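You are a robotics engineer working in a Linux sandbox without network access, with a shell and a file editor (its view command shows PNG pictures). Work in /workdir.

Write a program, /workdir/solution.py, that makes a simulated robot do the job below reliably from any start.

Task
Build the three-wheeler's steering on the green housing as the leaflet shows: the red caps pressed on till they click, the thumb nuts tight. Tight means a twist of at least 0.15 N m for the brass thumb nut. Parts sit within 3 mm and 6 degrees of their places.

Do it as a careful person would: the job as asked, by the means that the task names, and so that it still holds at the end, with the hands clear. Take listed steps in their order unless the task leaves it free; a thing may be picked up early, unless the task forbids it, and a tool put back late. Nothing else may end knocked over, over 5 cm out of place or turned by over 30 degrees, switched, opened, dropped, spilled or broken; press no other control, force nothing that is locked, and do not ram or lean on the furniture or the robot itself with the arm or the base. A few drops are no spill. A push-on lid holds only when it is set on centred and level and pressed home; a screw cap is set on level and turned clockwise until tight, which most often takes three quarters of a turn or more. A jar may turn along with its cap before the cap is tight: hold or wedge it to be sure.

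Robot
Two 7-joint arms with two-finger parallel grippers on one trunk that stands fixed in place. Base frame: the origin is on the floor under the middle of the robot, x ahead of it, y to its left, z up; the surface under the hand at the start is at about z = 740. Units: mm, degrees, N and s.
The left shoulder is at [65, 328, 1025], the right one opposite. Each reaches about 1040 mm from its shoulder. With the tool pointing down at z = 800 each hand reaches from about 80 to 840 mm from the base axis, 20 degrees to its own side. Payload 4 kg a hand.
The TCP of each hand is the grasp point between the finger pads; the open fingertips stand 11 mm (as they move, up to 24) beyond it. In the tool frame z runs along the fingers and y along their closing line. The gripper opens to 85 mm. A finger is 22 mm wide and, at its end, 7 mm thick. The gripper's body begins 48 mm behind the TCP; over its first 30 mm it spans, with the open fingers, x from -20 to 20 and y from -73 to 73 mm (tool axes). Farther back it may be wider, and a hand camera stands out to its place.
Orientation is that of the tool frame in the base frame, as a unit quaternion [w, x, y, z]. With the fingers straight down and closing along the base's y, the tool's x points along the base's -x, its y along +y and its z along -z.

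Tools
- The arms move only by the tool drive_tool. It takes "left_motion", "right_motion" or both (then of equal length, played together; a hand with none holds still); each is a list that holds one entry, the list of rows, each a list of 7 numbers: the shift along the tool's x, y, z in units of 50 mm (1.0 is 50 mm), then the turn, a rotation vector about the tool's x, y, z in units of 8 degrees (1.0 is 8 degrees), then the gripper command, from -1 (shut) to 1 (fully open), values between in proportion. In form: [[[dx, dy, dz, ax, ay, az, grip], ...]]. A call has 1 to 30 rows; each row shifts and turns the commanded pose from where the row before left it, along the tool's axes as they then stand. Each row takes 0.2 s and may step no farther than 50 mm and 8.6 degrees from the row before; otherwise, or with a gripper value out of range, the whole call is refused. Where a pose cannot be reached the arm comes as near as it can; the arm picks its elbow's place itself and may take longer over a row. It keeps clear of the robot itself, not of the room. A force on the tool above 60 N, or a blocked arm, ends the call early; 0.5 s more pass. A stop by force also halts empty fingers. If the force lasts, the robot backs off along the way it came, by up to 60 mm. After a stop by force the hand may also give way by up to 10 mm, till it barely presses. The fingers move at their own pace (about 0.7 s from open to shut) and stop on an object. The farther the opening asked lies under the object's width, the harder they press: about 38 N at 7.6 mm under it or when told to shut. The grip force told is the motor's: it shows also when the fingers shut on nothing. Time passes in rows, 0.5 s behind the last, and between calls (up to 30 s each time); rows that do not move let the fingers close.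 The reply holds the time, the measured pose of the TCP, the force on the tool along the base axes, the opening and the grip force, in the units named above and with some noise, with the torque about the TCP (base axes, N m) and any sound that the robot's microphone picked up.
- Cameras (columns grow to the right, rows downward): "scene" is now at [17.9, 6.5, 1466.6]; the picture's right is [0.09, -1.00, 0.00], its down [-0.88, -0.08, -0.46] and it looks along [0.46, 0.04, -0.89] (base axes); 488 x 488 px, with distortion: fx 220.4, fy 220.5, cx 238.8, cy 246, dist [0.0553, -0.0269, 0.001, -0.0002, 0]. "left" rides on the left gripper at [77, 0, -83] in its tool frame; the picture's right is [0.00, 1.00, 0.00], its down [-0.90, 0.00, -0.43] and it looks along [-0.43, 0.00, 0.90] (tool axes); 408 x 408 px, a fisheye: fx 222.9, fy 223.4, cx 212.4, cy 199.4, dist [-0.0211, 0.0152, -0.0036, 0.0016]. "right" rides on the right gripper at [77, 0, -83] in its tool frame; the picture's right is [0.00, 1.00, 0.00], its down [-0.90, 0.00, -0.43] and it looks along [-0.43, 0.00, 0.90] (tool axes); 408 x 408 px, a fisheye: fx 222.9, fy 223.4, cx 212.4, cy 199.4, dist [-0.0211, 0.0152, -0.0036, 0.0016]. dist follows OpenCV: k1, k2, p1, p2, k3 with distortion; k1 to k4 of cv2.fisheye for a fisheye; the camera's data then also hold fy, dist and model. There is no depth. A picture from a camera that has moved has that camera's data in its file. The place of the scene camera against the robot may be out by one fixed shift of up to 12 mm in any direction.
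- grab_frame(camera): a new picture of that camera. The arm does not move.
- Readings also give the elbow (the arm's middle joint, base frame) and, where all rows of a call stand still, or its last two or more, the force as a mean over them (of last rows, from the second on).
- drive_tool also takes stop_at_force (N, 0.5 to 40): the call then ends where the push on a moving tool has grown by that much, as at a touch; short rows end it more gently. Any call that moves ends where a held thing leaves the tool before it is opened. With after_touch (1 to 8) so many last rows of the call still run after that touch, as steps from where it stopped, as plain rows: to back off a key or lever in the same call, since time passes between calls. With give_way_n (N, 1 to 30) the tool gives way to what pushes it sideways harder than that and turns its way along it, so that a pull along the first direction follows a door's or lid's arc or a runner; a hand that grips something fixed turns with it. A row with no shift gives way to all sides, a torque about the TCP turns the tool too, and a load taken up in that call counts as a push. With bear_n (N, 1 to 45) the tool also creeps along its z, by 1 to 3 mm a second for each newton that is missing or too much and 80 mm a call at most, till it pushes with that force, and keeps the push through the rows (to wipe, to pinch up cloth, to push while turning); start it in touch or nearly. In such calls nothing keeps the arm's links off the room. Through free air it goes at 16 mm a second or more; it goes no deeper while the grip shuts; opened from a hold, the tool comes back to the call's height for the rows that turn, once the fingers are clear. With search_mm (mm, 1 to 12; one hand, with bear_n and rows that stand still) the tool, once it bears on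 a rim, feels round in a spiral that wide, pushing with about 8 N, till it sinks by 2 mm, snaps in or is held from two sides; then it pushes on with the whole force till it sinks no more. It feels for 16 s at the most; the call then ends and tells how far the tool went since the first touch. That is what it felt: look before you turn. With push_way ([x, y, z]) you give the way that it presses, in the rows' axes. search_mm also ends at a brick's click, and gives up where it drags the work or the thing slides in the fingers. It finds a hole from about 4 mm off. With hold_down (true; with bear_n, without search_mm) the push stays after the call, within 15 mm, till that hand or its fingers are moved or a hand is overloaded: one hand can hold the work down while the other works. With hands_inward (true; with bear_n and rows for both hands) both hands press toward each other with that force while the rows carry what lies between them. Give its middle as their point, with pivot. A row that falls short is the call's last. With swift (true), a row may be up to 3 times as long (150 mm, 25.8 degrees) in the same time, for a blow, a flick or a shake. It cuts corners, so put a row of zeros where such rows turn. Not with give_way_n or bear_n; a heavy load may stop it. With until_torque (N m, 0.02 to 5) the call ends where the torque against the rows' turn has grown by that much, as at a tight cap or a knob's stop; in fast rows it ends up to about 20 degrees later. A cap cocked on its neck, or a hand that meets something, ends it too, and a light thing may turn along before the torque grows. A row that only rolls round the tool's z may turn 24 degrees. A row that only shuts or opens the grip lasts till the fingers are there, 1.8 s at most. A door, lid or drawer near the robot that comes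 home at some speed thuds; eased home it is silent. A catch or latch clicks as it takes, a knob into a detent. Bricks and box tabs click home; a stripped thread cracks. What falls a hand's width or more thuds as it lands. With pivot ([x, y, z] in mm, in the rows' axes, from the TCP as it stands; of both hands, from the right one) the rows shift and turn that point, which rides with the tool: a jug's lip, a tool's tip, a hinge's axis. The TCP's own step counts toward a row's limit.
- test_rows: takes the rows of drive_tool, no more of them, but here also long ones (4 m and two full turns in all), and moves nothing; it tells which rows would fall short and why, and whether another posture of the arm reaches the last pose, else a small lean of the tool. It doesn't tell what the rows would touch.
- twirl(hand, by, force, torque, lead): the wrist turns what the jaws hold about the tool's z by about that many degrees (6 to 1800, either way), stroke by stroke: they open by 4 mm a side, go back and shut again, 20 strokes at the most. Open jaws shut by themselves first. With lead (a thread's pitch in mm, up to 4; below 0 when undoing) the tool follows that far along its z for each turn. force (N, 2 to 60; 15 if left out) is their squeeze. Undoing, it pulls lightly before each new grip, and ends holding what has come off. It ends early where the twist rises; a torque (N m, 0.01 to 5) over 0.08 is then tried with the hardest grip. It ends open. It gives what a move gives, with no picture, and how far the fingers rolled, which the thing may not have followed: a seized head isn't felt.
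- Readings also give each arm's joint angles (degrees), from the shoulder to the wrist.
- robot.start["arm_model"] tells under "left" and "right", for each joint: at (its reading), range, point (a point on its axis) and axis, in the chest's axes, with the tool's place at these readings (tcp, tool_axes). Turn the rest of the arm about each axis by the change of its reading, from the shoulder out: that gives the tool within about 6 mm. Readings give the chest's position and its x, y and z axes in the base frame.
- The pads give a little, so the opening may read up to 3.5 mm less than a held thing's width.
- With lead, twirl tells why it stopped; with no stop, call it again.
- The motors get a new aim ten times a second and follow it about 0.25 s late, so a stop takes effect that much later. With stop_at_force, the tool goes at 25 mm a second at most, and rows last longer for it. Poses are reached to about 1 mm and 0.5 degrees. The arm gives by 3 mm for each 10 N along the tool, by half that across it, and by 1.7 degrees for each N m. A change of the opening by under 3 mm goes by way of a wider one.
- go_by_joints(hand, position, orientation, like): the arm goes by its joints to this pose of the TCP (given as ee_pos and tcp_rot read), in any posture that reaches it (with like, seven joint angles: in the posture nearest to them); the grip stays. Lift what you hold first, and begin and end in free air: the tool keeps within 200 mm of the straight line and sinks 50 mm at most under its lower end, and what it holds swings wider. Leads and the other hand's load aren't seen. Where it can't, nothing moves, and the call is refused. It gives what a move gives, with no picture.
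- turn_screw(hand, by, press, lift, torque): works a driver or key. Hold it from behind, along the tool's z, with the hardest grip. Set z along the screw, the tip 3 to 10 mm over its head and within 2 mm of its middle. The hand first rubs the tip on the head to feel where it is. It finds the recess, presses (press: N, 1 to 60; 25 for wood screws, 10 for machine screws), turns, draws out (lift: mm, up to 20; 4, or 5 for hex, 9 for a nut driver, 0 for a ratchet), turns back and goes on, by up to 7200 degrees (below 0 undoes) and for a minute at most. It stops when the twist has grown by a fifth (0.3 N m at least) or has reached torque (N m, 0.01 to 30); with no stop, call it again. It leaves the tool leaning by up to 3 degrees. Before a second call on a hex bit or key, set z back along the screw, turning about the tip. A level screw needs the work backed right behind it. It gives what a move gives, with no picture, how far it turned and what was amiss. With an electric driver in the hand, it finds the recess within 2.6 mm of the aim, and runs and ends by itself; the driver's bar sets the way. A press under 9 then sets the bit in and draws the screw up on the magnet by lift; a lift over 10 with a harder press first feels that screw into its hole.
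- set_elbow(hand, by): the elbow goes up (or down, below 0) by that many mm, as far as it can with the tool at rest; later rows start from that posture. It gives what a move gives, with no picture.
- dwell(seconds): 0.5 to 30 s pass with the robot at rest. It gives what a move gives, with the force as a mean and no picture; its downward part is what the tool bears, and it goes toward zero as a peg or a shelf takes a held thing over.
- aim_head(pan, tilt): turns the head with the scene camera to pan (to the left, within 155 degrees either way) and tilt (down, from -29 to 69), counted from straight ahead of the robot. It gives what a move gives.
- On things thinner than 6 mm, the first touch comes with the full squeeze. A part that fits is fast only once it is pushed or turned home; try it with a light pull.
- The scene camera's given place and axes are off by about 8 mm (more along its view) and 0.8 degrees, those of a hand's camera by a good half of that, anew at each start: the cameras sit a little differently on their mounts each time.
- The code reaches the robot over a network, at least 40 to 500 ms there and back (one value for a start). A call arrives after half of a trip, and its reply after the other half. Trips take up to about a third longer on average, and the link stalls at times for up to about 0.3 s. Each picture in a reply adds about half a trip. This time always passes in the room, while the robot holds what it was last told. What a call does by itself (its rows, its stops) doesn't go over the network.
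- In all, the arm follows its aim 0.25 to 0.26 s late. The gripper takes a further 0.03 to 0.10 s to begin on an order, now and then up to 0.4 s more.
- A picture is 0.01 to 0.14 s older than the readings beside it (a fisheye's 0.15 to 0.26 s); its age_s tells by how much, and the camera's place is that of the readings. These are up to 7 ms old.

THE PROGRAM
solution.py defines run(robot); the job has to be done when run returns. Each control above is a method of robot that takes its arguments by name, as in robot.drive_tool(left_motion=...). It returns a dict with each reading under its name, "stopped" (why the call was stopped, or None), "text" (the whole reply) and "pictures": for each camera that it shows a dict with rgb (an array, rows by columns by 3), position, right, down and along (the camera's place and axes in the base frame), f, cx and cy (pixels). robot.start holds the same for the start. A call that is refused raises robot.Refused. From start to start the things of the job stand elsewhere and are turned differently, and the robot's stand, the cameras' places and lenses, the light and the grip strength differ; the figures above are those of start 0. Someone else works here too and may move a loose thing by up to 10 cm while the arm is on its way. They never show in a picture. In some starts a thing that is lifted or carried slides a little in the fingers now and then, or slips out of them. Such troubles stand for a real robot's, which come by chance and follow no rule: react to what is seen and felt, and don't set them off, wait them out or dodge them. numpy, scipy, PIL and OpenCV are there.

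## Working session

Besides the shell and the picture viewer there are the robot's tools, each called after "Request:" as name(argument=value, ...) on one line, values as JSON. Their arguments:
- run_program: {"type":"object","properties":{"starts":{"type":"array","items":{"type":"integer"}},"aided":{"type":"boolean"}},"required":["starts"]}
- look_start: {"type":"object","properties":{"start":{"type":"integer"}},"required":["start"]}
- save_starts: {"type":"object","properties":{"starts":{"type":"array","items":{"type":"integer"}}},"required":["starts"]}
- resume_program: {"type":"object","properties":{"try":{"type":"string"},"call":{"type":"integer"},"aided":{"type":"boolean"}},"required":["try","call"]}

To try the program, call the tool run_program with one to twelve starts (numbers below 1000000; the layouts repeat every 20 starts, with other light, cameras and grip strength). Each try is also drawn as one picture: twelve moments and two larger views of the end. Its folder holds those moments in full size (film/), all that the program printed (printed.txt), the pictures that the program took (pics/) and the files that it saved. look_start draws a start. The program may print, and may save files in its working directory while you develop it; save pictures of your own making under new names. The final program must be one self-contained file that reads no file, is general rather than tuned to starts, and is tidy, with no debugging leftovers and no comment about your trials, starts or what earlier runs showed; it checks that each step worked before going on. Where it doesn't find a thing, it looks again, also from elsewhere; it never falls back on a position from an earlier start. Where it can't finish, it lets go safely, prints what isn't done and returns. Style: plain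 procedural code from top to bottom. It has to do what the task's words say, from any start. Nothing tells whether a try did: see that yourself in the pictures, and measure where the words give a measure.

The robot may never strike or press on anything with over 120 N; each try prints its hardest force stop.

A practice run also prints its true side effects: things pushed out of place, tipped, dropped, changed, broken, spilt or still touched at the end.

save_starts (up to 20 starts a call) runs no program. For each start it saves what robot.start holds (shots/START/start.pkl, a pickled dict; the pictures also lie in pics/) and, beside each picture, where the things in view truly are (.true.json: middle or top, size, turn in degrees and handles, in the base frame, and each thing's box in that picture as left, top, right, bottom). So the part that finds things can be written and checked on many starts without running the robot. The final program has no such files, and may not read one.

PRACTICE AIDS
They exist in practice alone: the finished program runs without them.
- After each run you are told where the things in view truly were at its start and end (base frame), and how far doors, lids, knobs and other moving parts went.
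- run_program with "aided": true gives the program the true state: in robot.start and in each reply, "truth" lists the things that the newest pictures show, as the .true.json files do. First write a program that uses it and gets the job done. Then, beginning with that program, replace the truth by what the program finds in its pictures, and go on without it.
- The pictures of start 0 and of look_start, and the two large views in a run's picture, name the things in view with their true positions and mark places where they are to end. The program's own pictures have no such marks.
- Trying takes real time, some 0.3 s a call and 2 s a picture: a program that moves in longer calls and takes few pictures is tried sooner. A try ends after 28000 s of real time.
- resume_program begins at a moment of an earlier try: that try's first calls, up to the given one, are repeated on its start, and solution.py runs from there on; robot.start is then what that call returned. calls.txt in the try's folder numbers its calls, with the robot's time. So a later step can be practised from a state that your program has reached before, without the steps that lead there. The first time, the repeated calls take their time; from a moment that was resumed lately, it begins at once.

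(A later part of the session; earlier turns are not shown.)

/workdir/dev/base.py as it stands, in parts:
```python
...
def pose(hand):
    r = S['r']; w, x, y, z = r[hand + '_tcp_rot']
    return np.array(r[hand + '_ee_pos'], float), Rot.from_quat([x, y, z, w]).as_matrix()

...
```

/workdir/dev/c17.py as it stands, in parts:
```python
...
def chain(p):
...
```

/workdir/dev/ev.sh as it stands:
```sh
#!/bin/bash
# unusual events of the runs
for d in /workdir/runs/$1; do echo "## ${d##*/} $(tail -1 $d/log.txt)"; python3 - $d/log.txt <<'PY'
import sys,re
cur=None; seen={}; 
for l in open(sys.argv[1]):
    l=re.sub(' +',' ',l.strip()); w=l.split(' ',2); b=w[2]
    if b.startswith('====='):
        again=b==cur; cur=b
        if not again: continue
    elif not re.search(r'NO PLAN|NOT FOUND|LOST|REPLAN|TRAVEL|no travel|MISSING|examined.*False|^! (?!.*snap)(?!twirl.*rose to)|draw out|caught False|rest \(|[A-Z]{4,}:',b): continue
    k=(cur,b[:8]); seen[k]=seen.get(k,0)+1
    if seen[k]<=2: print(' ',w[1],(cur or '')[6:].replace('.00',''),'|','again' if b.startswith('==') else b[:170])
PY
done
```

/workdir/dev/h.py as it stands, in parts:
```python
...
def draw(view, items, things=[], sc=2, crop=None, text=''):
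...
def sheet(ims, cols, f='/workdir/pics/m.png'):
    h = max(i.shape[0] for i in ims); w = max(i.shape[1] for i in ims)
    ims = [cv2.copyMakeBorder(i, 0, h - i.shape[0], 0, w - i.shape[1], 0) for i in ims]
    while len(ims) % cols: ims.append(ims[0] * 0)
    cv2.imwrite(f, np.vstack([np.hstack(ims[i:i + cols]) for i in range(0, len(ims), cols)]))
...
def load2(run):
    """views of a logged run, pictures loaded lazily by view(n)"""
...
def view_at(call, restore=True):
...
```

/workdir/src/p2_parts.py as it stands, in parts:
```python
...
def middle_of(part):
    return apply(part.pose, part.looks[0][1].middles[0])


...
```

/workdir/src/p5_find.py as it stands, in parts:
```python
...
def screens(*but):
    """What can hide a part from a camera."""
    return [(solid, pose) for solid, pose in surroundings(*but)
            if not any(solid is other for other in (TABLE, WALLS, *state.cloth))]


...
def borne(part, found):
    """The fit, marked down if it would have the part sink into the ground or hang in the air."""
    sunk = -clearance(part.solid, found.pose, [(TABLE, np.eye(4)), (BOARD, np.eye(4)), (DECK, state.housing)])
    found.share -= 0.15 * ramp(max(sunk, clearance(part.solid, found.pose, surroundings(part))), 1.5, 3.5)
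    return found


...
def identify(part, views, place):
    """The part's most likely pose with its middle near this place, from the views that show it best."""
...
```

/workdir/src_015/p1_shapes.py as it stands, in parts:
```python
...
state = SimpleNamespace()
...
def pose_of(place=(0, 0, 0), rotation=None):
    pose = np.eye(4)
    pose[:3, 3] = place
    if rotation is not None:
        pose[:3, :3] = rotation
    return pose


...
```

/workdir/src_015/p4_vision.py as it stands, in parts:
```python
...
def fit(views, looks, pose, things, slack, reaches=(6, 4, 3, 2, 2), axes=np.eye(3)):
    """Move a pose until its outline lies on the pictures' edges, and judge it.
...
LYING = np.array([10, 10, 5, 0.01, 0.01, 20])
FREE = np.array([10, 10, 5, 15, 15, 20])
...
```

```bash
cd /workdir && cat src/p5_find.py; cat dev/c17.py dev/d5.py dev/h.py dev/L.sh dev/ed.py
```

```text
# ---------------------------------------------------------------- finding the parts

def screens(*but):
    """What can hide a part from a camera."""
    return [(solid, pose) for solid, pose in surroundings(*but)
            if not any(solid is other for other in (TABLE, WALLS, *state.cloth))]


def table_mask(view):
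    """The pixels that show the table, not the hand, the leaflet or the room around."""
    if "table" not in view.maps:
        size = view.rgb.shape[0]
        grid = np.stack(np.meshgrid(*[np.arange(4, size, 8)] * 2), -1)
        ways = rays(view, grid.reshape(-1, 2))
        points = at_height(view, ways, BOARD_Z)
        seen = (ways[:, 2] < -0.35) & (np.abs(points[:, :2]) < [410, 610]).all(1)
        seen[seen] = in_sight(view, points[seen], [(LEAFLET, np.eye(4))])
        view.maps["table"] = cv2.resize(seen.reshape(grid.shape[:2]).astype(np.float32), (size, size)) > 0.6
    return view.maps["table"]


def sightings(part, views):
    """Where the views agree on a patch of this part's colour and size, the surest places first."""
    colour, solid = part.looks[0]
    least, middle, most = np.sort(np.ptp(solid.points, axis=0))
    others = [(other.solid, other.pose) for other in state.parts if other is not part and other.pose is not None]
    others += [(FITTINGS, state.housing)] if colour == "silver" else []
    lines = []
    for view in views:
        for ray, spread in patches(view, colour, table_mask(view)):
            for floor in (0, BOARD_Z, TABLE_Z):
                place = at_height(view, ray, floor + 0.45 * middle)
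                if ground(place) > floor - 1:
                    break
            away = np.linalg.norm(place - view.eye)
            area = spread * away ** 2
            if 0.5 * least * middle < area < 2 * middle * most and not hidden(view.eye, (place + 8 * ray)[None], others)[0]:
                lines.append((place, np.eye(3) - np.outer(ray, ray), min(area, least * most) / away))
    if not lines:
        return []
    points, across, weights = map(np.array, zip(*lines))
    near, places = 6 + 0.1 * most, []
    while weights.max() > 0 and len(places) < 8:
        tries = []
        for point in points[weights > 0]:
            place = point
            for scale in (2, 1, 1):
                misses = np.linalg.norm(np.einsum("nij,nj->ni", across, points - place), axis=1)
                votes = weights / (1 + (misses / near / scale) ** 6)
                pulls = across * (votes / votes.sum())[:, None, None]
                place = np.linalg.solve(pulls.sum(0) + 0.003 * np.eye(3), np.einsum("nij,nj->i", pulls, points) + 0.003 * point)
            tries.append((votes.sum(), place, misses < max(near, misses[weights > 0].min() + 1)))
        _, place, used = max(tries, key=lambda one: one[0])
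        places.append(np.array([*place[:2], max(place[2], ground(place) + least / 2)]))
        weights = weights * ~used
    return places


def fill(views, looks, pose):
    """How much of the outline's inside has the right colour in the views."""
    colour, solid = looks[0]
    inside = apply(pose, np.vstack([middle + share * (lump[::len(lump) // 24 + 1] - middle)
                                    for lump, middle in zip(solid.lumps, solid.middles) for share in (0.6, 0.85)]))
    return np.mean([sample(colour_map(view, colour, False), project(view, inside)[None]).mean() for view in views])


def centred(part, rotation, place):
    return pose_of(place - rotation @ part.looks[0][1].middles[0], rotation)


def on_holder(place):
    return BOARD_Z + 1 < ground(place) < BOARD_Z + 9


def borne(part, found):
    """The fit, marked down if it would have the part sink into the ground or hang in the air."""
    sunk = -clearance(part.solid, found.pose, [(TABLE, np.eye(4)), (BOARD, np.eye(4)), (DECK, state.housing)])
    found.share -= 0.15 * ramp(max(sunk, clearance(part.solid, found.pose, surroundings(part))), 1.5, 3.5)
    return found


def identify_plain(part, views, place, things):
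    """Try every way a part can lie flat; let it lean only if that fits clearly better."""
    flats = []
    for up in part.rests[:1 if on_holder(place) else None]:
        guesses = []
        for yaw in range(0, 360, 15):
            guess = pose_of(rotation=turn(Z, yaw) @ up_turn(up))
            if all(np.sum(guess * (other @ part.turns), axis=(1, 2)).max() < 3.97 for other in guesses):
                guesses.append(guess)
        guesses = sorted((shifted(guess, place) for guess in guesses), key=lambda pose: -fill(views, part.looks, pose))
        flats += [fit(views[:3], part.looks, guess, things, LYING, (10, 6, 3)) for guess in guesses[:2]]
    best = [one.pose for one in sorted(flats, key=by_evidence)[-4:]]
    flat = max((borne(part, fit(views, part.looks, pose, things, LYING, (4, 2))) for pose in best),
               key=lambda one: one.share + 0.05 * (one.pose[2, 2] > 0.9))
    leaning = max((borne(part, fit(views, part.looks, pose, things, FREE, (8, 6, 4, 3, 2, 2))) for pose in best),
                  key=by_evidence)
    return leaning if leaning.share > flat.share + 0.08 and not on_holder(place) else flat


def rolled(part, pose, degrees):
    """A knuckle's pose turned about its wheel's axle."""
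    return pose @ turned_about(np.eye(4), part.looks[0][1].middles[0], turn(Y, degrees))


def body_match(part, views, pose, things):
    """How many more of the visible spots on a knuckle's body are black than are not."""
    spots = apply(pose, [[x, 0, 10.3] for x in range(-52, 0, 6)] + [[0, 0, z] for z in (4, 12, 20)])
    things = things + [(part.looks[0][1], pose)]
    return sum((sample(colour_map(view, "black"), project(view, spots)[None])[0] - 0.6) @ in_sight(view, spots, things)
               for view in views)


def identify_knuckle(part, views, place, things):
    """Fit the wheel first, then find on which side of it the body sits and how it is turned."""
    guesses = [centred(part, turn(Z, yaw) @ turn(X, lean), place)
               for lean, yaw in [(90, 0)] + [(30, yaw) for yaw in range(0, 360, 30)]]
    wheel = best_fit(views, part.looks[:1], guesses, things, FREE, (16, 12, 8, 4))
    if wheel.share < 0.4:
        return wheel
    guesses = [rolled(part, wheel.pose @ turned_about(np.eye(4), part.looks[0][1].middles[0], flip), roll)
               for flip in HALF_TURNS[:2] for roll in range(0, 360, 15)]
    guesses = [guess for guess in guesses if apply(guess, part.solid.points)[:, 2].min() > TABLE_Z - 9] or guesses
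    guesses.sort(key=lambda pose: -body_match(part, views, pose, things))
    return max((fit(views, part.looks, guess, things, FREE) for guess in guesses[:5]), key=by_evidence)


def identify(part, views, place):
    """The part's most likely pose with its middle near this place, from the views that show it best."""
    radius = np.linalg.norm(part.solid.points - part.looks[0][1].middles[0], axis=1).max()
    probes = place + radius * box(-0.5, 0.5, -0.5, 0.5, 0, 0.2)
    views = sorted(views, key=lambda view: np.linalg.norm(view.eye - place)
                   / (in_sight(view, probes, screens(part)).mean() ** 2 + 0.01))[:4]
    things = in_the_way(screens(part), [view.eye for view in views], place, radius + 5)
    found = (identify_knuckle if part.name == "knuckle" else identify_plain)(part, views, place, things)
    middle = apply(found.pose, part.looks[0][1].middles[0])
    on_its_pin = np.hypot(*(middle - (state.housing @ part.goal)[:3, 3])[:2]) < 5 and middle[2] > 0
    if middle[2] < TABLE_Z or (inside(middle, screens(part)) and not on_its_pin):
        found.share = 0
    elif part.name != "knuckle":
        found.share *= ramp(max(fill([view], part.looks, found.pose) for view in views), 0.2, 0.6)
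    return found


def mirrored(pose):
    """Where the other knuckle would be if its wheel and arm lay as this one's do."""
    return pose @ pose_of(24 * Z, turn(X, 180))


def survey(parts, views):
    """Give each of these parts its pose from the views; twins go to the side of their places."""
    for name in ("knuckle", "plate", "cap", "block", "rod", "bush", "nut", "reflector"):
        twins, fits = [part for part in parts if part.name == name], []
        for place in sightings(twins[0], views)[:len(twins) + 4] if twins else []:
            if sum(found.share > 0.8 for found in fits) < len(twins):
                fits.append(identify(twins[0], views, place))
        poses = []
        for found in sorted(fits, key=lambda found: -found.share):
            if found.share > 0.5 and all(gap(twins[0].solid, found.pose, twins[0].solid, pose) > -2 for pose in poses):
                poses.append(found.pose)
        for part, pose in zip(twins, sorted(poses[:len(twins)], key=lambda pose: -pose[1, 3])):
            part.pose = mirrored(pose) if name == "knuckle" and part is not twins[0] else pose


def spot_cloth(views):
    """The heap of cloth beside the board, if there is one, as a solid to keep clear of."""
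    masks = [(colour_map(view, "teal") > 0.5) & table_mask(view) for view in views]
    view, mask = max(zip(views, masks), key=lambda pair: pair[1].sum())
    if mask.sum() < 1500:
        return []
    rim = max(cv2.findContours(mask.astype(np.uint8), cv2.RETR_EXTERNAL, cv2.CHAIN_APPROX_NONE)[0], key=len)
    foot = at_height(view, rays(view, cv2.convexHull(rim)[:, 0]), TABLE_Z + 25) - 25 * Z
    return [solid_of(np.vstack([foot, foot - 30 * unit(foot - foot.mean(0)) + 70 * Z]))]


def examine(part, place, follow=True):
    """Look closely from several sides for the part near this place; True if it is found."""
    arm, views, found = nearest_arm(place), [], None
    sides = [(-arm.side * heading, pitch) for heading, pitch in ((125, 55), (180, 85), (235, 55), (80, 50), (180, 45))]
    if part.name == "knuckle":
        x, y, _ = middle_of(part) - apply(part.pose, 12 * Z)
        sides[:3] = [(np.degrees(np.arctan2(y, x)) + aside, 42) for aside in (-70, 0, 70)]
    for heading, pitch in sides:
        views.append(look(arm, place, 200 if is_large(part) else 165, heading, pitch))
        if len(views) < 3:
            continue
        places = sorted(sightings(part, views)[:4], key=lambda other: np.linalg.norm(other - place))
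        fits = [identify(part, views, other) for other in places[:2] + [place] if np.linalg.norm(other - place) < 160]
        found = max(fits, key=lambda one: one.share * (one.evidence > 10))
        if found.share > 0.72:
            break
    if found.share < 0.52 or found.evidence < 10:
        return False
    part.pose = found.pose
    if follow and (np.linalg.norm(middle_of(part) - place) > 35 or found.share < 0.65):
        return examine(part, middle_of(part), False)
    above_ground = apply(part.pose, part.solid.points)[:, 2].min() - ground(middle_of(part))
    if abs(above_ground) < 2.5 and not is_large(part):
        part.pose = shifted(part.pose, -above_ground * Z)
    if part.name == "cap" and not on_holder(middle_of(part)):
        find_hole(part, arm, views)
    return part.name != "knuckle" or right_way_round(part, views)


def find_hole(part, arm, views):
    """A cap's outline is the same from both ends: turn its pose so that its foot is the end with the dark hole."""
    x, y, z = part.pose[:3, 2]
    if abs(z) < 0.7:
        views = views + [look(arm, middle_of(part), 165, np.degrees(np.arctan2(y * s, x * s)), 38) for s in SIDES]
    vote = 0
    for view in views:
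        end = np.sign(part.pose[:3, 2] @ (view.eye - middle_of(part)))
        facing = abs(part.pose[:3, 2] @ unit(view.eye - middle_of(part)))
        hole, rim = (apply(part.pose, cylinder(0, 0, radius, 6 * end, 6 * end, 8)) for radius in (1, 5))
        if facing > 0.45 and in_sight(view, hole, screens(part)).all():
            dark, light = (np.median(sample(view.rgb, project(view, ring)[None])[0, :, 0]) for ring in (hole, rim))
            vote += end * facing * (dark / light - 0.85)
            note("hole", end, facing, dark / light)  #D
    if vote < 0:
        part.pose = part.pose @ pose_of(rotation=turn(Y, 180))


def right_way_round(part, views):
    """Tell the two mirror knuckles apart by their pins; if they were mixed up, swap them and say False."""
    twin = next(other for other in state.parts if other.name == part.name and other is not part)
    own, other = (fit(views, one.looks, pose, screens(part), FREE) for one, pose in ((part, part.pose), (twin, mirrored(part.pose))))
    if twin.fitted or other.evidence < own.evidence + 8:
        return True
    part.pose, twin.pose = None if twin.pose is None else mirrored(twin.pose), other.pose
    return False


def locate(part):
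    """Find the part where it was last seen, or else anywhere on the table."""
    last = np.zeros(3) if part.pose is None else middle_of(part)
    if part.pose is not None and examine(part, np.array([*last[:2], min(last[2], ground(last) + 45)])):
        return True
    first = nearest_arm(last)
    for arm in (first, state.arms[-first.side]):
        part.pose = None
        views = overview(arm) + [look(arm, (x, 60 * arm.side, BOARD_Z), 260, -arm.side * heading, pitch)
                                 for x, heading, pitch in ((-60, 150, 45), (60, 80, 50))]
        fits = [identify(part, views, place) for place in sightings(part, views)]
        for found in sorted(fits, key=lambda one: -one.share)[:2]:
            part.pose = found.pose
            if found.share > 0.2 and examine(part, middle_of(part)):
                return True
    part.pose = None
    return False


exec(open('dev/h.py').read())
def why(p):
    things=surroundings(p); names={id(v):k for k,v in globals().items() if isinstance(v,SimpleNamespace) and k.isupper()}; names.update({id(q.solid):q.name for q in state.parts}); out=[]
    for pose in p.pose@p.turns:
      for g in p.grasps:
        t=pose@g.pose
        if t[2,2]>-.29: continue
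        arm=min(state.arms.values(),key=lambda a:(reach_costs(a,t),np.linalg.norm(wrist_from_shoulder(a,t))))
        over=np.linalg.norm(wrist_from_shoulder(arm,t))-730
        c=[min((gap(s,t,*th,-35*t[:3,2]),names.get(id(th[0]),'cloth')) for th in things) for s in hand_solids(g.width+5.5)]
        out.append((min(c[0][0],c[1][0]-1.5,c[2][0]-6,-over),f"w{g.width} sk{g.makeshift} z{t[:3,2]} over {over:.0f} rc {float(reach_costs(arm,t)):.1f} "+' '.join(f'{a:.0f}{b}' for a,b in c)))
    for o in sorted(out,key=lambda o:-o[0])[:5]: print(o[1])
def chain(p):
    o=p.name
    for k in range(5):
        m=plan(p)
        if m is None: print(o,'NONE'); why(p); return
        tool=m.pose@m.grasp.pose
        o+=f" {m.arm.name[0]}w{m.grasp.width:.0f}{'k'*m.grasp.makeshift} l{np.degrees(np.arccos(-tool[2,2]*.99999)):.0f}"+(f' s{m.stand_up}' if m.stand_up else '')+f' c{m.cost:.1f}'
        if m.rest is None: break
        p.pose=m.rest; o+=f' ->{middle_of(p)[:2].round()}{p.pose[2,:3].round(1)}'
    print(o)
if __name__=='__main__' and len(sys.argv)==1:
    load2('014_start1')
    for p in state.parts[10:]: chain(p); p.pose=p.goal
    load2('014_start4')
    for p in state.parts[5:7]: chain(p); p.pose=p.goal
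    for i,k in ((2,6),(0,5),(1,5)):
        r=RUNS[i]; vs,tr=load(r); state.cloth=spot_cloth([v for v in vs if v.tag in('over','cal')])
        for n,(p,q) in enumerate(zip(state.parts,pickle.load(open(f'dev/poses{r[-2:]}.pkl','rb')))): p.pose=q if n>=k else p.goal
        print(r[-2:],state.arms[1].board[:3,3],state.parts[k].pose[:3].T.ravel())
        for p in state.parts[k:8]: chain(p); p.pose=p.goal
import sys; sys.argv.append('x')
exec(open('/workdir/dev/c17.py').read())
ims=[]
for r,c,k in (('31',287,8),('39',328,11),('6',106,11)):
    load2('016_start'+r); v=view_at(c); n=v.n; view_at(D['views'][n+1]['call']); p=state.parts[k]
    print(r,p.pose[:3,3],p.pose[:3,2]); chain(p)
    for m in (n,n-1,n-2)[:2]: ims.append(draw(view_at(D['views'][m]['call'],False),[(p.looks,p.pose)],screens(p),sc=3,crop=130))
sheet(ims,6)
import pickle, json, glob, sys, time, os
for _f in sorted(glob.glob('/workdir/src/p*.py')): exec(compile(open(_f).read(), _f, 'exec'))
np.set_printoptions(suppress=True, precision=2, linewidth=170)
def boot(s):
    st = pickle.load(open(f'/workdir/shots/{s%20}/start.pkl', 'rb'))
    wake(SimpleNamespace(start=st, aim_head=lambda **k: st, grab_frame=lambda **k: st))
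def pngview(f):
    p = json.load(open(f[:-4] + '.json')); arm = state.arms[1 if 'left' in f else -1]
    axes = Rotation.from_matrix(np.array([p[k] for k in ("right", "down", "along")]).T).as_matrix()
    R = axes @ Rotation.from_matrix(np.array([[0, 1, 0], [-.903, 0, -.43], [-.43, 0, .903]])).as_matrix()
    raw = pose_of(np.array(p['position']) - R @ [77, 0, -83], R)
    v = SimpleNamespace(arm=arm, rgb=cv2.imread(f)[..., ::-1].astype(np.float32), maps={}, axes=axes, raw_tool=raw, opening=85,
        focal=np.array([p['f'], p['fy']]), centre=np.array([p['cx'], p['cy']]), dist=np.array(p['dist']))
    if arm.lens is None: arm.lens = (np.array(p["position"]) - raw[:3, 3]) @ axes
    place_camera(v); return v
def draw(view, items, things=[], sc=2, crop=None, text=''):
    im = cv2.resize(np.ascontiguousarray(view.rgb[..., ::-1]).astype(np.uint8), None, fx=sc, fy=sc, interpolation=cv2.INTER_CUBIC)
    for looks, pose in items:
        e = match_edges(view, looks, pose, things, 2)
        for p, ok, d in zip(project(view, e[:, :3]), e[:, 7], e[:, 6]):
            cv2.circle(im, tuple(np.round((p + .5) * sc - .5).astype(int).tolist()), 1 if sc > 2 else 0, (255, 255, 0) if ok and abs(d) < 1 else (255, 0, 255), -1)
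    if crop:
        looks, pose = items[0]; c = (project(view, apply(pose, looks[0][1].middles[0])) + .5) * sc
        im = cv2.getRectSubPix(im, (int(crop * sc), int(crop * sc)), (float(c[0]), float(c[1])))
    cv2.putText(im, text, (3, 12), 0, .4, (255, 255, 255), 1)
    return im
def sheet(ims, cols, f='/workdir/pics/m.png'):
    h = max(i.shape[0] for i in ims); w = max(i.shape[1] for i in ims)
    ims = [cv2.copyMakeBorder(i, 0, h - i.shape[0], 0, w - i.shape[1], 0) for i in ims]
    while len(ims) % cols: ims.append(ims[0] * 0)
    cv2.imwrite(f, np.vstack([np.hstack(ims[i:i + cols]) for i in range(0, len(ims), cols)]))
def load(run):
    d = pickle.load(open(f'{run}/data.pkl', 'rb')); boot(int(run.split('start')[1]))
    state.arms = d['arms']; vs = []
    for p in d['views']:
        v = SimpleNamespace(**p); v.arm = state.arms[v.side]; v.rgb = v.rgb.astype(np.float32); v.maps = {}; place_camera(v); vs.append(v)
    for a in state.arms.values(): balance_colours(a, [v for v in vs if v.arm is a and v.tag == 'cal']); adjust_mount(a, [v for v in vs if v.arm is a and v.tag in ('cal','over')]); [place_camera(v) for v in vs]
    for t in d['truth']: t['c'] = apply(inverse(state.arms[1].board), t['centre'])
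    return vs, d['truth']
RUNS = sorted(glob.glob('/workdir/runs/011*'))
def raw(v, sc=1, text=''): return draw(v, [], sc=sc, text=text)
def note(*a): pass
def mark(*a): pass
def delta(frame, a, b): return np.r_[(b[:3, 3] - a[:3, 3]) @ frame[:3, :3], turn_vector(b[:3, :3] @ a[:3, :3].T) @ frame[:3, :3]]
def load2(run):
    """views of a logged run, pictures loaded lazily by view(n)"""
    global D, RUN
    RUN = glob.glob(f'/workdir/runs/{run}')[-1]
    D = pickle.load(open(f'{RUN}/data.pkl', 'rb')); boot(int(RUN.split('start')[1]))
    state.arms, state.cloth, state.housing = D['arms'], D['cloth'], D['housing']
    for p, (pose, fitted) in zip(state.parts, D['parts']): p.pose, p.fitted = pose, fitted
    D['files'] = sorted([f for f in glob.glob(f'{RUN}/pics/*.png') if not os.path.basename(f).startswith('000_')], key=lambda f: int(os.path.basename(f).split('_')[0]))
    return D
def view_at(call, restore=True):
    p = min(D['views'], key=lambda v: abs(v['call'] - call))
    v = SimpleNamespace(**p); v.arm = state.arms[v.side]; v.maps = {}; v.n = [q is p for q in D['views']].index(True)
    v.rgb = cv2.imread(D['files'][v.pic - 1])[..., ::-1].astype(np.float32); place_camera(v)
    if restore:
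        state.housing = v.housing
        for part, pose in zip(state.parts, v.poses): part.pose = pose
    for t in v.truth: t['c'] = apply(inverse(v.arm.board), t['centre'])
    return v
def marked(call, sc=3, crop=130):
    v = view_at(call); ms = [m for m in D['marks'] if m['n'] == v.n]
    if not ms: return raw(v, text=str(v.call))
    m = ms[-1]; state.housing = m['housing']
    for part, pose in zip(state.parts, m['poses']): part.pose = pose
    p = state.parts[m['part']]
    return draw(v, [(p.looks, p.pose)], screens(p), sc=sc, crop=crop, text=str(v.call))
L () 
{ 
    awk -v a=$2 -v b=$3 '{n=substr($2,2)+0} n>=a&&n<=b' runs/$1/log.txt | sed 's/  */ /g' | cut -d' ' -f3- | cut -c1-${4:-200}
}
import glob
def rep(old, new, n=1):
    hits=[f for f in sorted(glob.glob('/workdir/src/p*.py'))+['/workdir/dev/log.py'] if old in open(f).read()]
    assert len(hits)==1, (hits, old[:70])
    s=open(hits[0]).read(); assert s.count(old)==n, (s.count(old), old[:70])
    open(hits[0],'w').write(s.replace(old,new))
def func(name, new):
    """replace a whole top-level function"""
    hits=[f for f in sorted(glob.glob('/workdir/src/p*.py')) if f'\ndef {name}(' in open(f).read()]
    assert len(hits)==1, (hits, name)
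    s=open(hits[0]).read(); i=s.index(f'\ndef {name}(')+1; j=s.find('\n\n\n',i); j=len(s) if j<0 else j
    open(hits[0],'w').write(s[:i]+new.strip('\n')+(s[j:] or '\n') if new.strip() else s[:i]+s[j+3:])
```

```bash
cd /workdir && source dev/L.sh; L 017_start16 30 146 220; cat runs/017_start16/printed.txt | tail -5; cat dev/log.py | head -120
```

```text
#36 elbow 2.80 1.38 1.56
#40 elbow -17.40 0.30 0.14
#47 board [586.3 36. 791.3] [ 0. 0. -0.] [ -1.7 -28.5 -98.5] [-0.3 0.3 0.2] [0.8 0.8 0.9]
#47 ? reflector [-144.7 -26.4 -48. ] tilt 90 [ 1. -0. -0.] truth [-144.2 -25.7 -48.3] err [-0.5 -0.6 0.3] tilt 90 yaw 44.00
#47 ? block [-144.5 148.6 -44.4] tilt 0 [0. 0. 1.] truth [-144. 148.3 -43.3] err [-0.5 0.3 -1.1] tilt 90 yaw 87.00
#47 ? block [ 65.2 -61.9 -31.4] tilt 0 [0. 0. 1.] truth [ 65.7 -62. -31.3] err [-0.5 0.1 -0.1] tilt 0 yaw -165.00
#47 ? bush [-70.6 195.2 -29.5] tilt 0 [ 0. -0. 1.] truth [-70. 195.2 -29.3] err [-0.6 0. -0.3] tilt 0 yaw -90.00
#47 ? bush [ -70.5 -194.9 -29.4] tilt 0 [0. 0. 1.] truth [ -70.2 -195.1 -29.3] err [-0.3 0.2 -0. ] tilt 0 yaw -90.00
#47 ? knuckle [ 40.4 346.6 -10.3] tilt 35 [0. 0.6 0.8] truth [ 40.1 346.1 -9.3] err [ 0.2 0.5 -1.1] tilt 35 yaw -161.00
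#47 ? knuckle [ 21.1 -223.5 -10.1] tilt 35 [ 0.1 -0.6 0.8] truth [ 20.8 -223. -9.3] err [ 0.3 -0.5 -0.7] tilt 35 yaw -95.00
#47 ? rod [ 86.1 155.7 -22.2] tilt 18 [-0.2 -0.2 0.9] truth [ 86. 155.1 -21.3] err [ 0.1 0.6 -0.9] tilt 11 yaw -16.00
#47 ? cap [-70.1 255.7 -26.9] tilt 0 [0. 0. 1.] truth [-69.9 255.2 -25.3] err [-0.2 0.5 -1.6] tilt 0 yaw 90.00
#47 ? cap [ -70.4 -255.1 -26.7] tilt 0 [ 0. -0. 1.] truth [ -70.2 -255.1 -25.3] err [-0.2 -0.1 -1.3] tilt 0 yaw 90.00
#47 ? plate [ 139.6 -105. -26.9] tilt 0 [ 0. -0. 1.] truth [ 139.7 -105. -25.3] err [-0.1 0. -1.5] tilt 0 yaw -90.00
#47 ? nut [-70.4 314.8 -25.3] tilt 0 [-0. -0. 1.] truth [-69.9 315.2 -25.3] err [-0.5 -0.4 -0. ] tilt 0 yaw 90.00
#47 ? nut [ -70.7 -314.2 -25.4] tilt 0 [-0. 0. 1.] truth [ -70.2 -315.1 -25.3] err [-0.5 0.9 -0. ] tilt 0 yaw 90.00
#47 checkpoint 0
#47 ===== reflector 0.00
#54 examined reflector [-144.7 -26.4 -48. ] True
#54 ? reflector [-144.1 -25.9 -48.5] tilt 90 [ 1. -0. -0.] truth [-144.2 -25.7 -48.3] err [ 0.1 -0.1 -0.2] tilt 90 yaw 44.00
#54 makeshift False
#54 NO PLAN
#54 ===== reflector 0.00
#60 examined reflector [-144.1 -25.9 -48.5] True
#60 ? reflector [-144.2 -25.8 -48.5] tilt 90 [ 1. 0. -0.] truth [-144.2 -25.7 -48.3] err [ 0.1 -0.1 -0.2] tilt 90 yaw 44.00
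#60 makeshift False
#60 NO PLAN
#60 ===== reflector 0.00
#66 examined reflector [-144.2 -25.8 -48.5] True
#66 ? reflector [-143.9 -25.8 -48.5] tilt 90 [1. 0. 0.] truth [-144.2 -25.7 -48.3] err [ 0.3 -0. -0.2] tilt 90 yaw 44.00
#66 makeshift False
#66 NO PLAN
#66 ===== reflector 0.00
#72 examined reflector [-143.9 -25.8 -48.5] True
#72 ? reflector [-144.2 -25.7 -48.5] tilt 90 [ 1. 0. -0.] truth [-144.2 -25.7 -48.3] err [ 0. -0. -0.2] tilt 90 yaw 44.00
#72 makeshift False
#72 NO PLAN
#72 ===== reflector 0.00
#78 examined reflector [-144.2 -25.7 -48.5] True
#78 ? reflector [-144. -25.8 -48.5] tilt 90 [ 1. 0. -0.] truth [-144.2 -25.7 -48.3] err [ 0.3 -0.1 -0.2] tilt 90 yaw 44.00
#78 makeshift False
#78 NO PLAN
#78 ===== reflector 0.00
#84 examined reflector [-144. -25.8 -48.5] True
#84 ? reflector [-144. -25.8 -48.5] tilt 90 [ 1. 0. -0.] truth [-144.2 -25.7 -48.3] err [ 0.2 -0.1 -0.2] tilt 90 yaw 44.00
#84 makeshift False
#84 NO PLAN
#84 ===== reflector 0.00
#90 examined reflector [-144. -25.8 -48.5] True
#90 ? reflector [-144.1 -26. -48.5] tilt 90 [ 1. -0. -0.] truth [-144.2 -25.7 -48.3] err [ 0.1 -0.2 -0.2] tilt 90 yaw 44.00
#90 makeshift False
#90 NO PLAN
#90 ===== reflector 0.00
#96 examined reflector [-144.1 -26. -48.5] True
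#96 ? reflector [-144. -25.9 -48.5] tilt 90 [ 1. -0. -0.] truth [-144.2 -25.7 -48.3] err [ 0.3 -0.2 -0.2] tilt 90 yaw 44.00
#96 makeshift False
#96 NO PLAN
#96 ===== reflector 0.00
#102 examined reflector [-144. -25.9 -48.5] True
#102 ? reflector [-143.9 -25.9 -48.5] tilt 90 [ 1. 0. -0.] truth [-144.2 -25.7 -48.3] err [ 0.3 -0.2 -0.2] tilt 90 yaw 44.00
#102 makeshift False
#102 NO PLAN
#102 ===== reflector 0.00
#108 examined reflector [-143.9 -25.9 -48.5] True
#108 ? reflector [-144.1 -26. -48.5] tilt 90 [ 1. -0. -0.] truth [-144.2 -25.7 -48.3] err [ 0.1 -0.2 -0.2] tilt 90 yaw 44.00
#108 makeshift False
#108 NO PLAN
#108 ===== reflector 0.00
#114 examined reflector [-144.1 -26. -48.5] True
#114 ? reflector [-143.9 -25.9 -48.5] tilt 90 [ 1. 0. -0.] truth [-144.2 -25.7 -48.3] err [ 0.3 -0.1 -0.2] tilt 90 yaw 44.00
#114 makeshift False
#114 NO PLAN
#114 ===== reflector 0.00
#120 examined reflector [-143.9 -25.9 -48.5] True
#120 ? reflector [-143.8 -26. -48.5] tilt 90 [ 1. 0. -0.] truth [-144.2 -25.7 -48.3] err [ 0.4 -0.3 -0.2] tilt 90 yaw 44.00
#120 makeshift False
#120 NO PLAN
#120 ===== reflector 0.00
#126 examined reflector [-143.8 -26. -48.5] True
#126 ? reflector [-144.1 -25.8 -48.5] tilt 90 [ 1. 0. -0.] truth [-144.2 -25.7 -48.3] err [ 0.1 -0.1 -0.2] tilt 90 yaw 44.00
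#126 makeshift False
#126 NO PLAN
#126 ===== reflector 0.00
#132 examined reflector [-144.1 -25.8 -48.5] True
#132 ? reflector [-144. -25.8 -48.5] tilt 90 [ 1. -0. -0.] truth [-144.2 -25.7 -48.3] err [ 0.2 -0. -0.2] tilt 90 yaw 44.00
#132 makeshift False
#132 NO PLAN
#132 ===== reflector 0.00
#138 examined reflector [-144. -25.8 -48.5] True
#138 ? reflector [-144.1 -25.8 -48.5] tilt 90 [ 1. 0. -0.] truth [-144.2 -25.7 -48.3] err [ 0.1 -0.1 -0.2] tilt 90 yaw 44.00
#138 makeshift False
#138 NO PLAN
#138 ===== reflector 0.00
#144 examined reflector [-144.1 -25.8 -48.5] True
#144 ? reflector [-144.1 -25.8 -48.5] tilt 90 [1. 0. 0.] truth [-144.2 -25.7 -48.3] err [ 0.1 -0.1 -0.2] tilt 90 yaw 44.00
#144 makeshift False
#144 NO PLAN
#144 ? reflector [-144.1 -25.8 -48.5] tilt 90 [1. 0. 0.] truth [-144.2 -25.7 -48.3] err [ 0.1 -0.1 -0.2] tilt 90 yaw 44.00
#146 END cpu 75.03
Not fitted: reflector, block, block, bush, bush, knuckle, knuckle, rod, cap, cap, plate, nut, nut


# ---- development logging (not part of the final program)
import pickle, time, os, copy
np.set_printoptions(suppress=True, precision=1, linewidth=200)
DEV = SimpleNamespace(f=open('log.txt', 'w', buffering=1), calls=0, truth=[], views=[], marks=[], pics=0)
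def fmt(a):
    if isinstance(a, (float, np.floating)): return f'{a:.2f}'
    if isinstance(a, tuple): return '(' + ' '.join(map(fmt, a)) + ')'
    return str(a)
def note(*a): print(f"{state.reading['time']:7.1f} #{DEV.calls}", *map(fmt, a), file=DEV.f)
def delta(frame, a, b): return np.r_[(b[:3, 3] - a[:3, 3]) @ frame[:3, :3], turn_vector(b[:3, :3] @ a[:3, :3].T) @ frame[:3, :3]]
def compare(part):
    if part.pose is None: return note('  ?', part.name, 'MISSING')
    q = part.solid.points; c = apply(part.pose, (q.min(0) + q.max(0)) / 2); arm = nearest_arm(c)
    ts = [(apply(inverse(arm.board), t['centre']), t) for t in DEV.truth if part.name in t['name']]
    extra = ()
    if ts:
        tc, t = min(ts, key=lambda x: np.linalg.norm(x[0] - c)); extra = ('truth', tc, 'err', c - tc, 'tilt', t['tilt'], 'yaw', t['yaw'])
    note('  ?', part.name, c, 'tilt', round(np.degrees(np.arccos(np.clip(part.pose[2, 2], -1, 1)))), part.pose[2, :3], *extra)
def mark(view, part):
    if holding(view.arm):
        q = part.solid.points; c = apply(part.pose, (q.min(0) + q.max(0)) / 2)
        ts = [(apply(inverse(view.arm.board), t['centre']), t) for t in DEV.last if part.name in t['name']]
        if ts:
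            tc, t = min(ts, key=lambda x: np.linalg.norm(x[0] - c))
            note('  intool', part.name, apply(inverse(view.tool), tc), 'err', (c - tc) @ view.tool[:3, :3], 'tilt', round(np.degrees(np.arccos(np.clip(part.pose[2, 2], -1, 1)))), t['tilt'])
    DEV.marks.append(dict(n=view.n, part=[p is part for p in state.parts].index(True), poses=[p.pose for p in state.parts], housing=state.housing))
def snapshot():
    return dict(arms=state.arms, cloth=state.cloth, housing=state.housing, parts=[(p.pose, p.fitted) for p in state.parts], calls=DEV.calls)
def dump():
    pickle.dump(dict(snapshot(), views=DEV.views, marks=DEV.marks), open('data.pkl', 'wb'))
def checkpoint(part):
    k = [p is part for p in state.parts].index(True); note('checkpoint', k)
    pickle.dump(snapshot(), open(f'cp{k}.pkl', 'wb')); dump()
class Spy:
    def __init__(self, robot): self.r = robot; self.start = robot.start; self.Refused = robot.Refused
    def __getattr__(self, name):
        def call(**kw):
            DEV.calls += 1
            r = getattr(self.r, name)(**kw)
            if name == 'grab_frame':
                DEV.pics += 1
                new = [t for t in r.get('truth', []) if 'tilt' in t]
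                for n in {t['name'] for t in new}:
                    mine = [t for t in new if t['name'] == n]; old = [t for t in DEV.truth if t['name'] == n]
                    old = [o for o in old if all(np.linalg.norm(np.subtract(o['centre'], t['centre'])) > 10 for t in mine)]
                    DEV.truth = [t for t in DEV.truth if t['name'] != n] + (mine + old)[:2]
                DEV.last = new
            else:
                heard = [l for l in r['text'].splitlines() if l.startswith('heard')]
                if heard or (r['stopped'] and 'as much as was asked' not in r['stopped'] and 'it sank and' not in r['stopped']): note('   !', name, heard, (r['stopped'] or '')[:90], r['left_ft_force'], r['right_ft_force'])
            return r
        return call
_take_view = take_view
def take_view(arm):
    v = _take_view(arm); v.n = len(DEV.views)
    DEV.views.append(dict(side=arm.side, call=DEV.calls, pic=DEV.pics, truth=DEV.last, poses=[p.pose for p in state.parts], housing=state.housing, **{k: getattr(v, k) for k in ('axes', 'raw_tool', 'opening', 'focal', 'centre', 'dist')}))
    return v
_examine = examine
def examine(part, place, *a):
    ok = _examine(part, place, *a); note('examined', part.name, place, ok); return ok
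_run = run
def run(robot):
    try: _run(Spy(robot))
    finally: dump(); note('END cpu', time.process_time())
```

```bash
cd /workdir && export OMP_NUM_THREADS=1 OPENBLAS_NUM_THREADS=1 && cat > dev/d6.py <<'E'
import sys; sys.argv.append('x')
exec(open('/workdir/dev/c17.py').read())
ims=[]
load2('017_start16'); v=view_at(56); p=state.parts[0]
print(state.arms[1].board[:3,3])
for q in state.parts: print(q.name, None if q.pose is None else (q.pose[:3,3],q.pose[2,:3]))
print(p.pose); chain(p)
for c in (50,52,54): ims.append(draw(view_at(c,False),[(p.looks,p.pose)],screens(p),sc=1))
sheet(ims,3)
E
python3 dev/d6.py
```

```text
[586.18  35.86 791.29]
reflector (array([-144.06,  -25.86,  -48.5 ]), array([ 1., -0., -0.]))
block (array([-144.53,  148.59,  -44.43]), array([0., 0., 1.]))
block (array([ 65.18, -61.88, -31.44]), array([0., 0., 1.]))
bush (array([-70.56, 195.23, -29.54]), array([ 0., -0.,  1.]))
bush (array([ -70.5 , -194.9 ,  -29.38]), array([0., 0., 1.]))
knuckle (array([ 28.86, 338.78, -34.23]), array([0.01, 0.57, 0.82]))
knuckle (array([  26.71, -210.58,  -33.86]), array([ 0.06, -0.58,  0.82]))
rod (array([ 86.38, 154.88, -24.7 ]), array([-0.25, -0.2 ,  0.95]))
cap (array([-70.12, 255.72, -26.93]), array([0., 0., 1.]))
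cap (array([ -70.43, -255.14,  -26.65]), array([ 0., -0.,  1.]))
plate (array([ 139.62, -104.96,  -26.85]), array([ 0., -0.,  1.]))
nut (array([-70.38, 314.84, -25.33]), array([-0., -0.,  1.]))
nut (array([ -70.68, -314.22,  -25.4 ]), array([-0.,  0.,  1.]))
[[   0.     -0.72    0.7  -144.06]
 [  -0.     -0.7    -0.72  -25.86]
 [   1.     -0.     -0.    -48.5 ]
 [   0.      0.      0.      1.  ]]
reflector NONE
w40 skFalse z[ 0.49 -0.51 -0.71] over -462 rc inf 2TABLE 16DECK 32TABLE
w40 skFalse z[ 0.49 -0.51 -0.71] over -462 rc inf 2TABLE 16DECK 10TABLE
w40 skFalse z[ 0.49 -0.51 -0.71] over -459 rc inf -0BOARD 18FITTINGS 10TABLE
w40 skFalse z[ 0.49 -0.51 -0.71] over -459 rc inf -0BOARD 18FITTINGS 32TABLE
w40 skFalse z[ 0.6  -0.62 -0.5 ] over -491 rc inf -12TABLE 1TABLE -2TABLE
```

```bash
cd /workdir && source dev/L.sh; L 017_start2 205 290 200; echo; L 017_start29 345 400 200
```

```text
#206 hold 0.73 13.01 [ 0. 0.1 -0. 0. -0.4 -0. ] slid 0.74 13.08 [ 0. 0.1 0. 0. -0.9 -0. ]
#206 intool bush [ 0.5 0.1 16.7] err [-0.3 -0. 0.5] tilt 0 0
#207 TEST: drop bush [-29. 133.4 58. ]
#209 LOST
#211 ===== bush 68.00
#214 elbow 20.00 2.20 1.87
#225 examined bush [-27.8 135.1 -35.5] True
#225 examined bush [-27.3 134.9 5. ] True
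#225 ? bush [-27.9 135. -36. ] tilt 12 [0.2 0. 1. ] truth [-28.1 135.1 -37.3] err [ 0.2 -0.2 1.3] tilt 0 yaw -65.00
#225 MOVE left 20.50 cost 1.02 stand 0 tool [-0.1 0. -1. ] rest None
#227 recheck 0.96 24.84 [0.1 0.2 0. ]
#236 gripped 0.10 20.50 [ 0.5 -0.8 -0.8]
#238 ===== bush 68.00
#244 examined bush [-27.9 135. -36. ] True
#244 ? bush [-27.7 136.5 -36. ] tilt 12 [ 0.2 -0. 1. ] truth [-27.1 136.1 -37.3] err [-0.6 0.3 1.3] tilt 0 yaw -66.00
#244 MOVE left 20.50 cost 1.02 stand 0 tool [-0.1 -0. -1. ] rest None
#246 recheck 0.95 23.77 [0.3 0. 0. ]
#253 gripped 0.10 20.50 [ 0.3 0.3 -0.9]
#255 ===== bush 68.00
#261 examined bush [-27.7 136.5 -36. ] True
#261 ? bush [-27.6 135.8 -35.9] tilt 12 [0.2 0. 1. ] truth [-27.1 136.1 -37.3] err [-0.5 -0.3 1.4] tilt 0 yaw -66.00
#261 MOVE left 20.50 cost 1.02 stand 0 tool [-0. 0. -1.] rest None
#263 recheck 0.95 23.83 [0. 0. 0.]
#271 gripped 0.10 20.50 [ 0.8 0.3 -0.9]
#273 ===== bush 68.00
#279 examined bush [-27.6 135.8 -35.9] True
#279 ? bush [-27.7 136. -36. ] tilt 12 [ 0.2 -0. 1. ] truth [-27.1 136.1 -37.3] err [-0.6 -0.2 1.3] tilt 0 yaw -66.00
#279 MOVE left 20.50 cost 1.02 stand 0 tool [-0.1 -0. -1. ] rest None
#281 recheck 0.97 24.37 [ 0.2 -0.1 0. ]
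#289 gripped 0.10 20.50 [ 0.2 1.1 -0.7]

#345 TEST: drop bush [ -27.8 -136.2 58. ]
#346 ! drive_tool ['heard: thud'] [-0.6, -0.9, -0.6] [0.6, -0.7, -0.2]
#347 LOST
#349 ===== bush -68.00
#361 examined bush [ -30.6 -136.4 -36.6] True
#361 examined bush [ -30.5 -136.1 5. ] True
#361 ? bush [ -30.4 -136.6 -35.9] tilt 12 [0.2 0. 1. ] truth [ -30.3 -136.5 -37.8] err [-0.1 -0.1 1.9] tilt 0 yaw -70.00
#361 MOVE right 20.50 cost 1.02 stand 0 tool [-0. -0. -1.] rest None
#363 recheck 0.97 23.45 [-0. 0.1 0. ]
#371 gripped 0.00 20.50 [ 0.1 -0.9 -0.3]
#373 ===== bush -68.00
#379 examined bush [ -30.4 -136.6 -35.9] True
#379 ? bush [ -30.2 -136.7 -35.8] tilt 13 [0.2 0. 1. ] truth [ -30.3 -136.5 -37.8] err [ 0.1 -0.3 2. ] tilt 0 yaw -70.00
#379 MOVE right 20.50 cost 1.01 stand 0 tool [-0. -0. -1.] rest None
#381 recheck 0.97 22.69 [ 0.4 -0.1 0. ]
#385 gripped 0.00 20.50 [ 0.2 0.2 -0.3]
#387 ===== bush -68.00
#393 examined bush [ -30.2 -136.7 -35.8] True
#393 ? bush [ -30.2 -137.7 -36. ] tilt 12 [0.2 0. 1. ] truth [ -30.3 -137.5 -37.8] err [ 0.1 -0.2 1.8] tilt 0 yaw -69.00
#393 MOVE right 20.50 cost 1.02 stand 0 tool [-0.1 0. -1. ] rest None
#395 recheck 0.95 22.15 [0.3 0.2 0. ]
```

```bash
cd /workdir && export OMP_NUM_THREADS=1 OPENBLAS_NUM_THREADS=1 && cat > dev/d7.py <<'E'
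import sys; sys.argv.append('x')
exec(open('/workdir/dev/c17.py').read())
ims=[]
for r,cs,k in (('2',(240,242,244),3),('29',(375,377,379),4)):
    load2('017_start'+r); vs=[view_at(c) for c in cs]; p=state.parts[k]
    place=middle_of(p); things=screens(p)
    for t in vs[0].truth:
        if 'bush' in t['name']: print(t['c'])
    fl=fit(vs,p.looks,pose_of(place),things,LYING,(4,2)); print('flat',fl.share,fl.pose[:3,3],borne(p,fl).share)
    le=fit(vs,p.looks,fl.pose,things,FREE,(8,6,4,3,2,2)); print('lean',le.share,le.pose[:3,3],le.pose[:3,2],borne(p,le).share)
    f=identify(p,vs,place); print(f.share,f.pose[:3,3],f.pose[:3,2])
    for v in vs: ims.append(draw(v,[(p.looks,fl.pose)],screens(p),sc=6,crop=50))
sheet(ims,3)
E
python3 dev/d7.py; source dev/L.sh; L 017_start19 204 235 | grep -v elbow; L 017_start20 212 240 | grep -v elbow
```

```text
[-27.08 136.15 -37.27]
[ -70.5  -194.8   -29.27]
flat 0.8091405464794902 [-27.72 136.5  -37.19] 0.8091405464794902
lean 0.9055070626059436 [-27.72 136.47 -36.31] [-0.2   0.01  0.98] 0.9055070626059436
0.9054572153607239 [-27.72 136.47 -36.31] [-0.2   0.01  0.98]
[-1.27 67.5   2.22]
[ -30.32 -136.49  -37.78]
flat 0.7849152221330157 [ -30.24 -136.78  -37.13] 0.7849152221330157
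lean 0.8779182054838973 [ -30.25 -136.74  -36.36] [-0.22 -0.01  0.98] 0.8779182054838973
0.8805919396245743 [ -30.23 -136.75  -36.32] [-0.22 -0.01  0.98]
#204 ===== bush 68.00
#219 examined bush [-12.4 102.9 -36.6] True
#219 examined bush [-11.9 102.3 5. ] True
#219 ? bush [-12.3 103. -38. ] tilt 0 [0. 0. 1.] truth [-12. 102.8 -37.8] err [-0.3 0.2 -0.2] tilt 0 yaw -109.00
#219 MOVE left 20.50 cost 1.17 stand 0 tool [ 0. 0. -1.] rest None
#221 recheck 0.99 9.44 [-0.1 -0.2 0. ]
#230 gripped 20.90 20.50 [ 0.1 -0.2 -0.5]
#232 hold 0.68 9.95 [-1.2 0.2 -0.1 -0. -0.6 -0. ] slid 0.68 9.89 [-0.1 0.2 -1.7 -0. 0. -0. ]
#232 intool bush [-0.6 -0. 22.2] err [-0.7 0.2 1.2] tilt 1 7
#212 ===== bush 68.00
#224 examined bush [-29.7 135.6 -37.6] True
#224 examined bush [-29.6 135.3 5. ] True
#224 ? bush [-29.4 135.8 -38. ] tilt 0 [ 0. -0. 1.] truth [-29.2 135.8 -37.8] err [-0.2 -0.1 -0.2] tilt 0 yaw -68.00
#224 MOVE left 20.50 cost 0.87 stand 0 tool [ 0. -0. -1.] rest None
#228 recheck 0.87 15.95 [-0.4 -0.7 0. ]
#237 gripped 20.50 20.50 [ 0.1 0.5 -0.2]
#239 hold 0.85 17.47 [-0.9 -0.1 -0.1 0.1 -0.9 -0. ] slid 0.86 18.43 [ 0. -0. -1.4 0.1 -0.4 0. ]
#239 intool bush [ 0.5 0. 21.9] err [-1.5 -0.1 1.1] tilt 1 6
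```

View /workdir/pics/m.png

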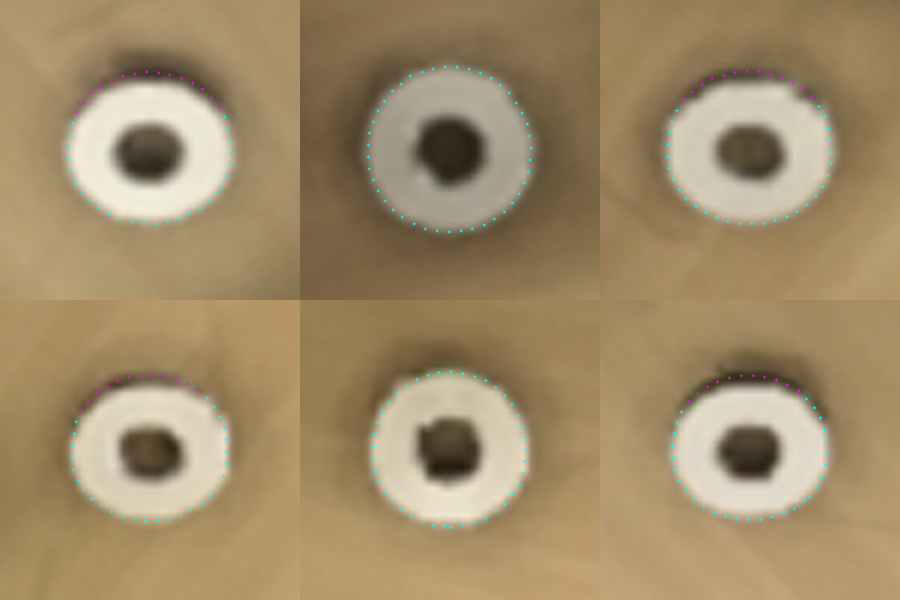

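```bash
cd /workdir && source dev/L.sh; dev/ev.sh '017_start7' | tail -22 | cut -c1-200; L 017_start20 420 660 180 | grep -v elbow
```

```text
  #333 knuckle 68 | again
  #376 knuckle 68 | REPLAN (0.14 True)
  #415 knuckle -68 | TEST: drop knuckle [ 127.1 -200.4 54.2]
  #417 knuckle -68 | LOST
  #419 knuckle -68 | again
  #440 knuckle -68 | REPLAN (0.01 True)
  #521 cap 68 | TEST: drop cap [-47.5 147.4 63. ]
  #523 cap 68 | LOST
  #525 cap 68 | again
  #544 cap 68 | examined cap [-47.3 145.7 -32.6] False
  #544 cap 68 | examined cap [-47.6 145.4 5. ] False
  #619 cap -68 | TEST: drop cap [-50.1 -66.9 53. ]
  #621 cap -68 | LOST
  #623 cap -68 | again
  #780 nut -32 | TEST: drop nut [ 3.2 -69.6 67.5]
  #782 nut -32 | LOST
  #784 nut -32 | again
  #790 nut -32 | examined nut [ 3.6 -70.3 44.7] False
  #815 nut -32 | NOT FOUND
  #815 nut -32 | again
  #844 nut -32 | NOT FOUND
  #870 nut -32 | ? nut MISSING
#421 ===== knuckle -68.00
#435 examined knuckle [-214.5 -401.1 -8.5] True
#435 ? knuckle [-194.5 -400.1 -20.3] tilt 54 [-0.6 -0.6 0.6] truth [-194.4 -399.7 -19.9] err [-0.1 -0.4 -0.4] tilt 55 yaw -163.00
#435 MOVE right 24 cost 1.09 stand 0 tool [-0.6 0.3 -0.7] rest None
#437 recheck 0.61 43.84 [-0.1 -0.1 0. ]
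#444 gripped 24.20 24 [-0. 0.3 -0.4]
#446 hold 0.59 40.89 [-0. -0.1 -0.3 0.9 -1. 0.3] slid 0.60 42.68 [-0.8 0. -0.4 0.9 -3.6 0.1]
#446 intool knuckle [ -3.9 -24.4 41.8] err [ 0.5 1.2 -0.3] tilt 54 54
#448 housing 0.86 73.69 [ 0.1 0.7 0. 0. 0. -0.6]
#448 hold 0.80 84.76 [-0.1 -0. 0.7 -0.5 1.8 -0.2] slid 0.80 85.02 [-0. -0. 0.7 -0.5 2.1 -0.2]
#448 intool knuckle [ -3.6 -23.8 41.7] err [-0.2 0.5 0.2] tilt 2 1
#454 lowered [-0.2 -1.1 -0.1 0.2 -0.3 0.2] [0.1, 0.7, -0.2] True
#462 housing 0.86 279.70 [ 0.4 -0. 0. 0. 0. -0.4]
#462 sits 0.69 257.60 [-0.9 0.7 -0. 1.9 0.1 -0.1]
#462 ? knuckle [ -4.7 -92.3 15.2] tilt 2 [-0. 0. 1.] truth [ -5.3 -92.2 15.2] err [ 0.6 -0.1 -0. ] tilt 2 yaw -91.00
#462 checkpoint 7
#462 ===== rod 0.00
#486 examined rod [ 44.3 187.7 -33.2] False
#486 examined rod [ 46.7 140.4 -13.2] False
#522 examined rod [ 44.1 185.4 -32.6] True
#522 examined rod [ 44.3 187.2 -34.4] True
#522 ? rod [ 45.5 195.6 -31.8] tilt 92 [ 1. -0. -0.] truth [ 45.9 196.8 -29.8] err [-0.3 -1.1 -2. ] tilt 106 yaw -9.00
#522 makeshift False
#522 NO PLAN
#530 examined cap [-70.5 255.2 -28.1] True
#530 MOVE left 15 cost 3.80 stand 0 tool [-0. -0. -1.] rest ([-175. -100. -41.] [0. 0. 1.])
#532 recheck 0.93 20.58 [ 0.3 -0.3 0. ]
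#541 gripped 14.30 15 [ 0. -0.5 0.4]
#543 hold 0.86 11.45 [ 0.1 -0.1 0.1 -0. -0.2 0. ] slid 0.91 12.69 [-0.1 -0.1 0.6 -0. -2.2 0. ]
#543 intool cap [-0.3 0.2 19.7] err [ 0.4 -0.4 0.3] tilt 0 0
#547 set down [-173.7 -99.3 -46.3] -0.32
#549 ===== rod 0.00
#563 examined rod [ 44. 185.9 -32.2] False
#586 examined rod [ 44.1 185.3 -30.4] False
#602 examined rod [ 53.1 608. -42.9] False
#627 examined rod [188. -64.8 -45.2] False
#645 examined rod [ 392.4 -382.7 -20.7] False
#645 NOT FOUND
#645 ===== rod 0.00
```

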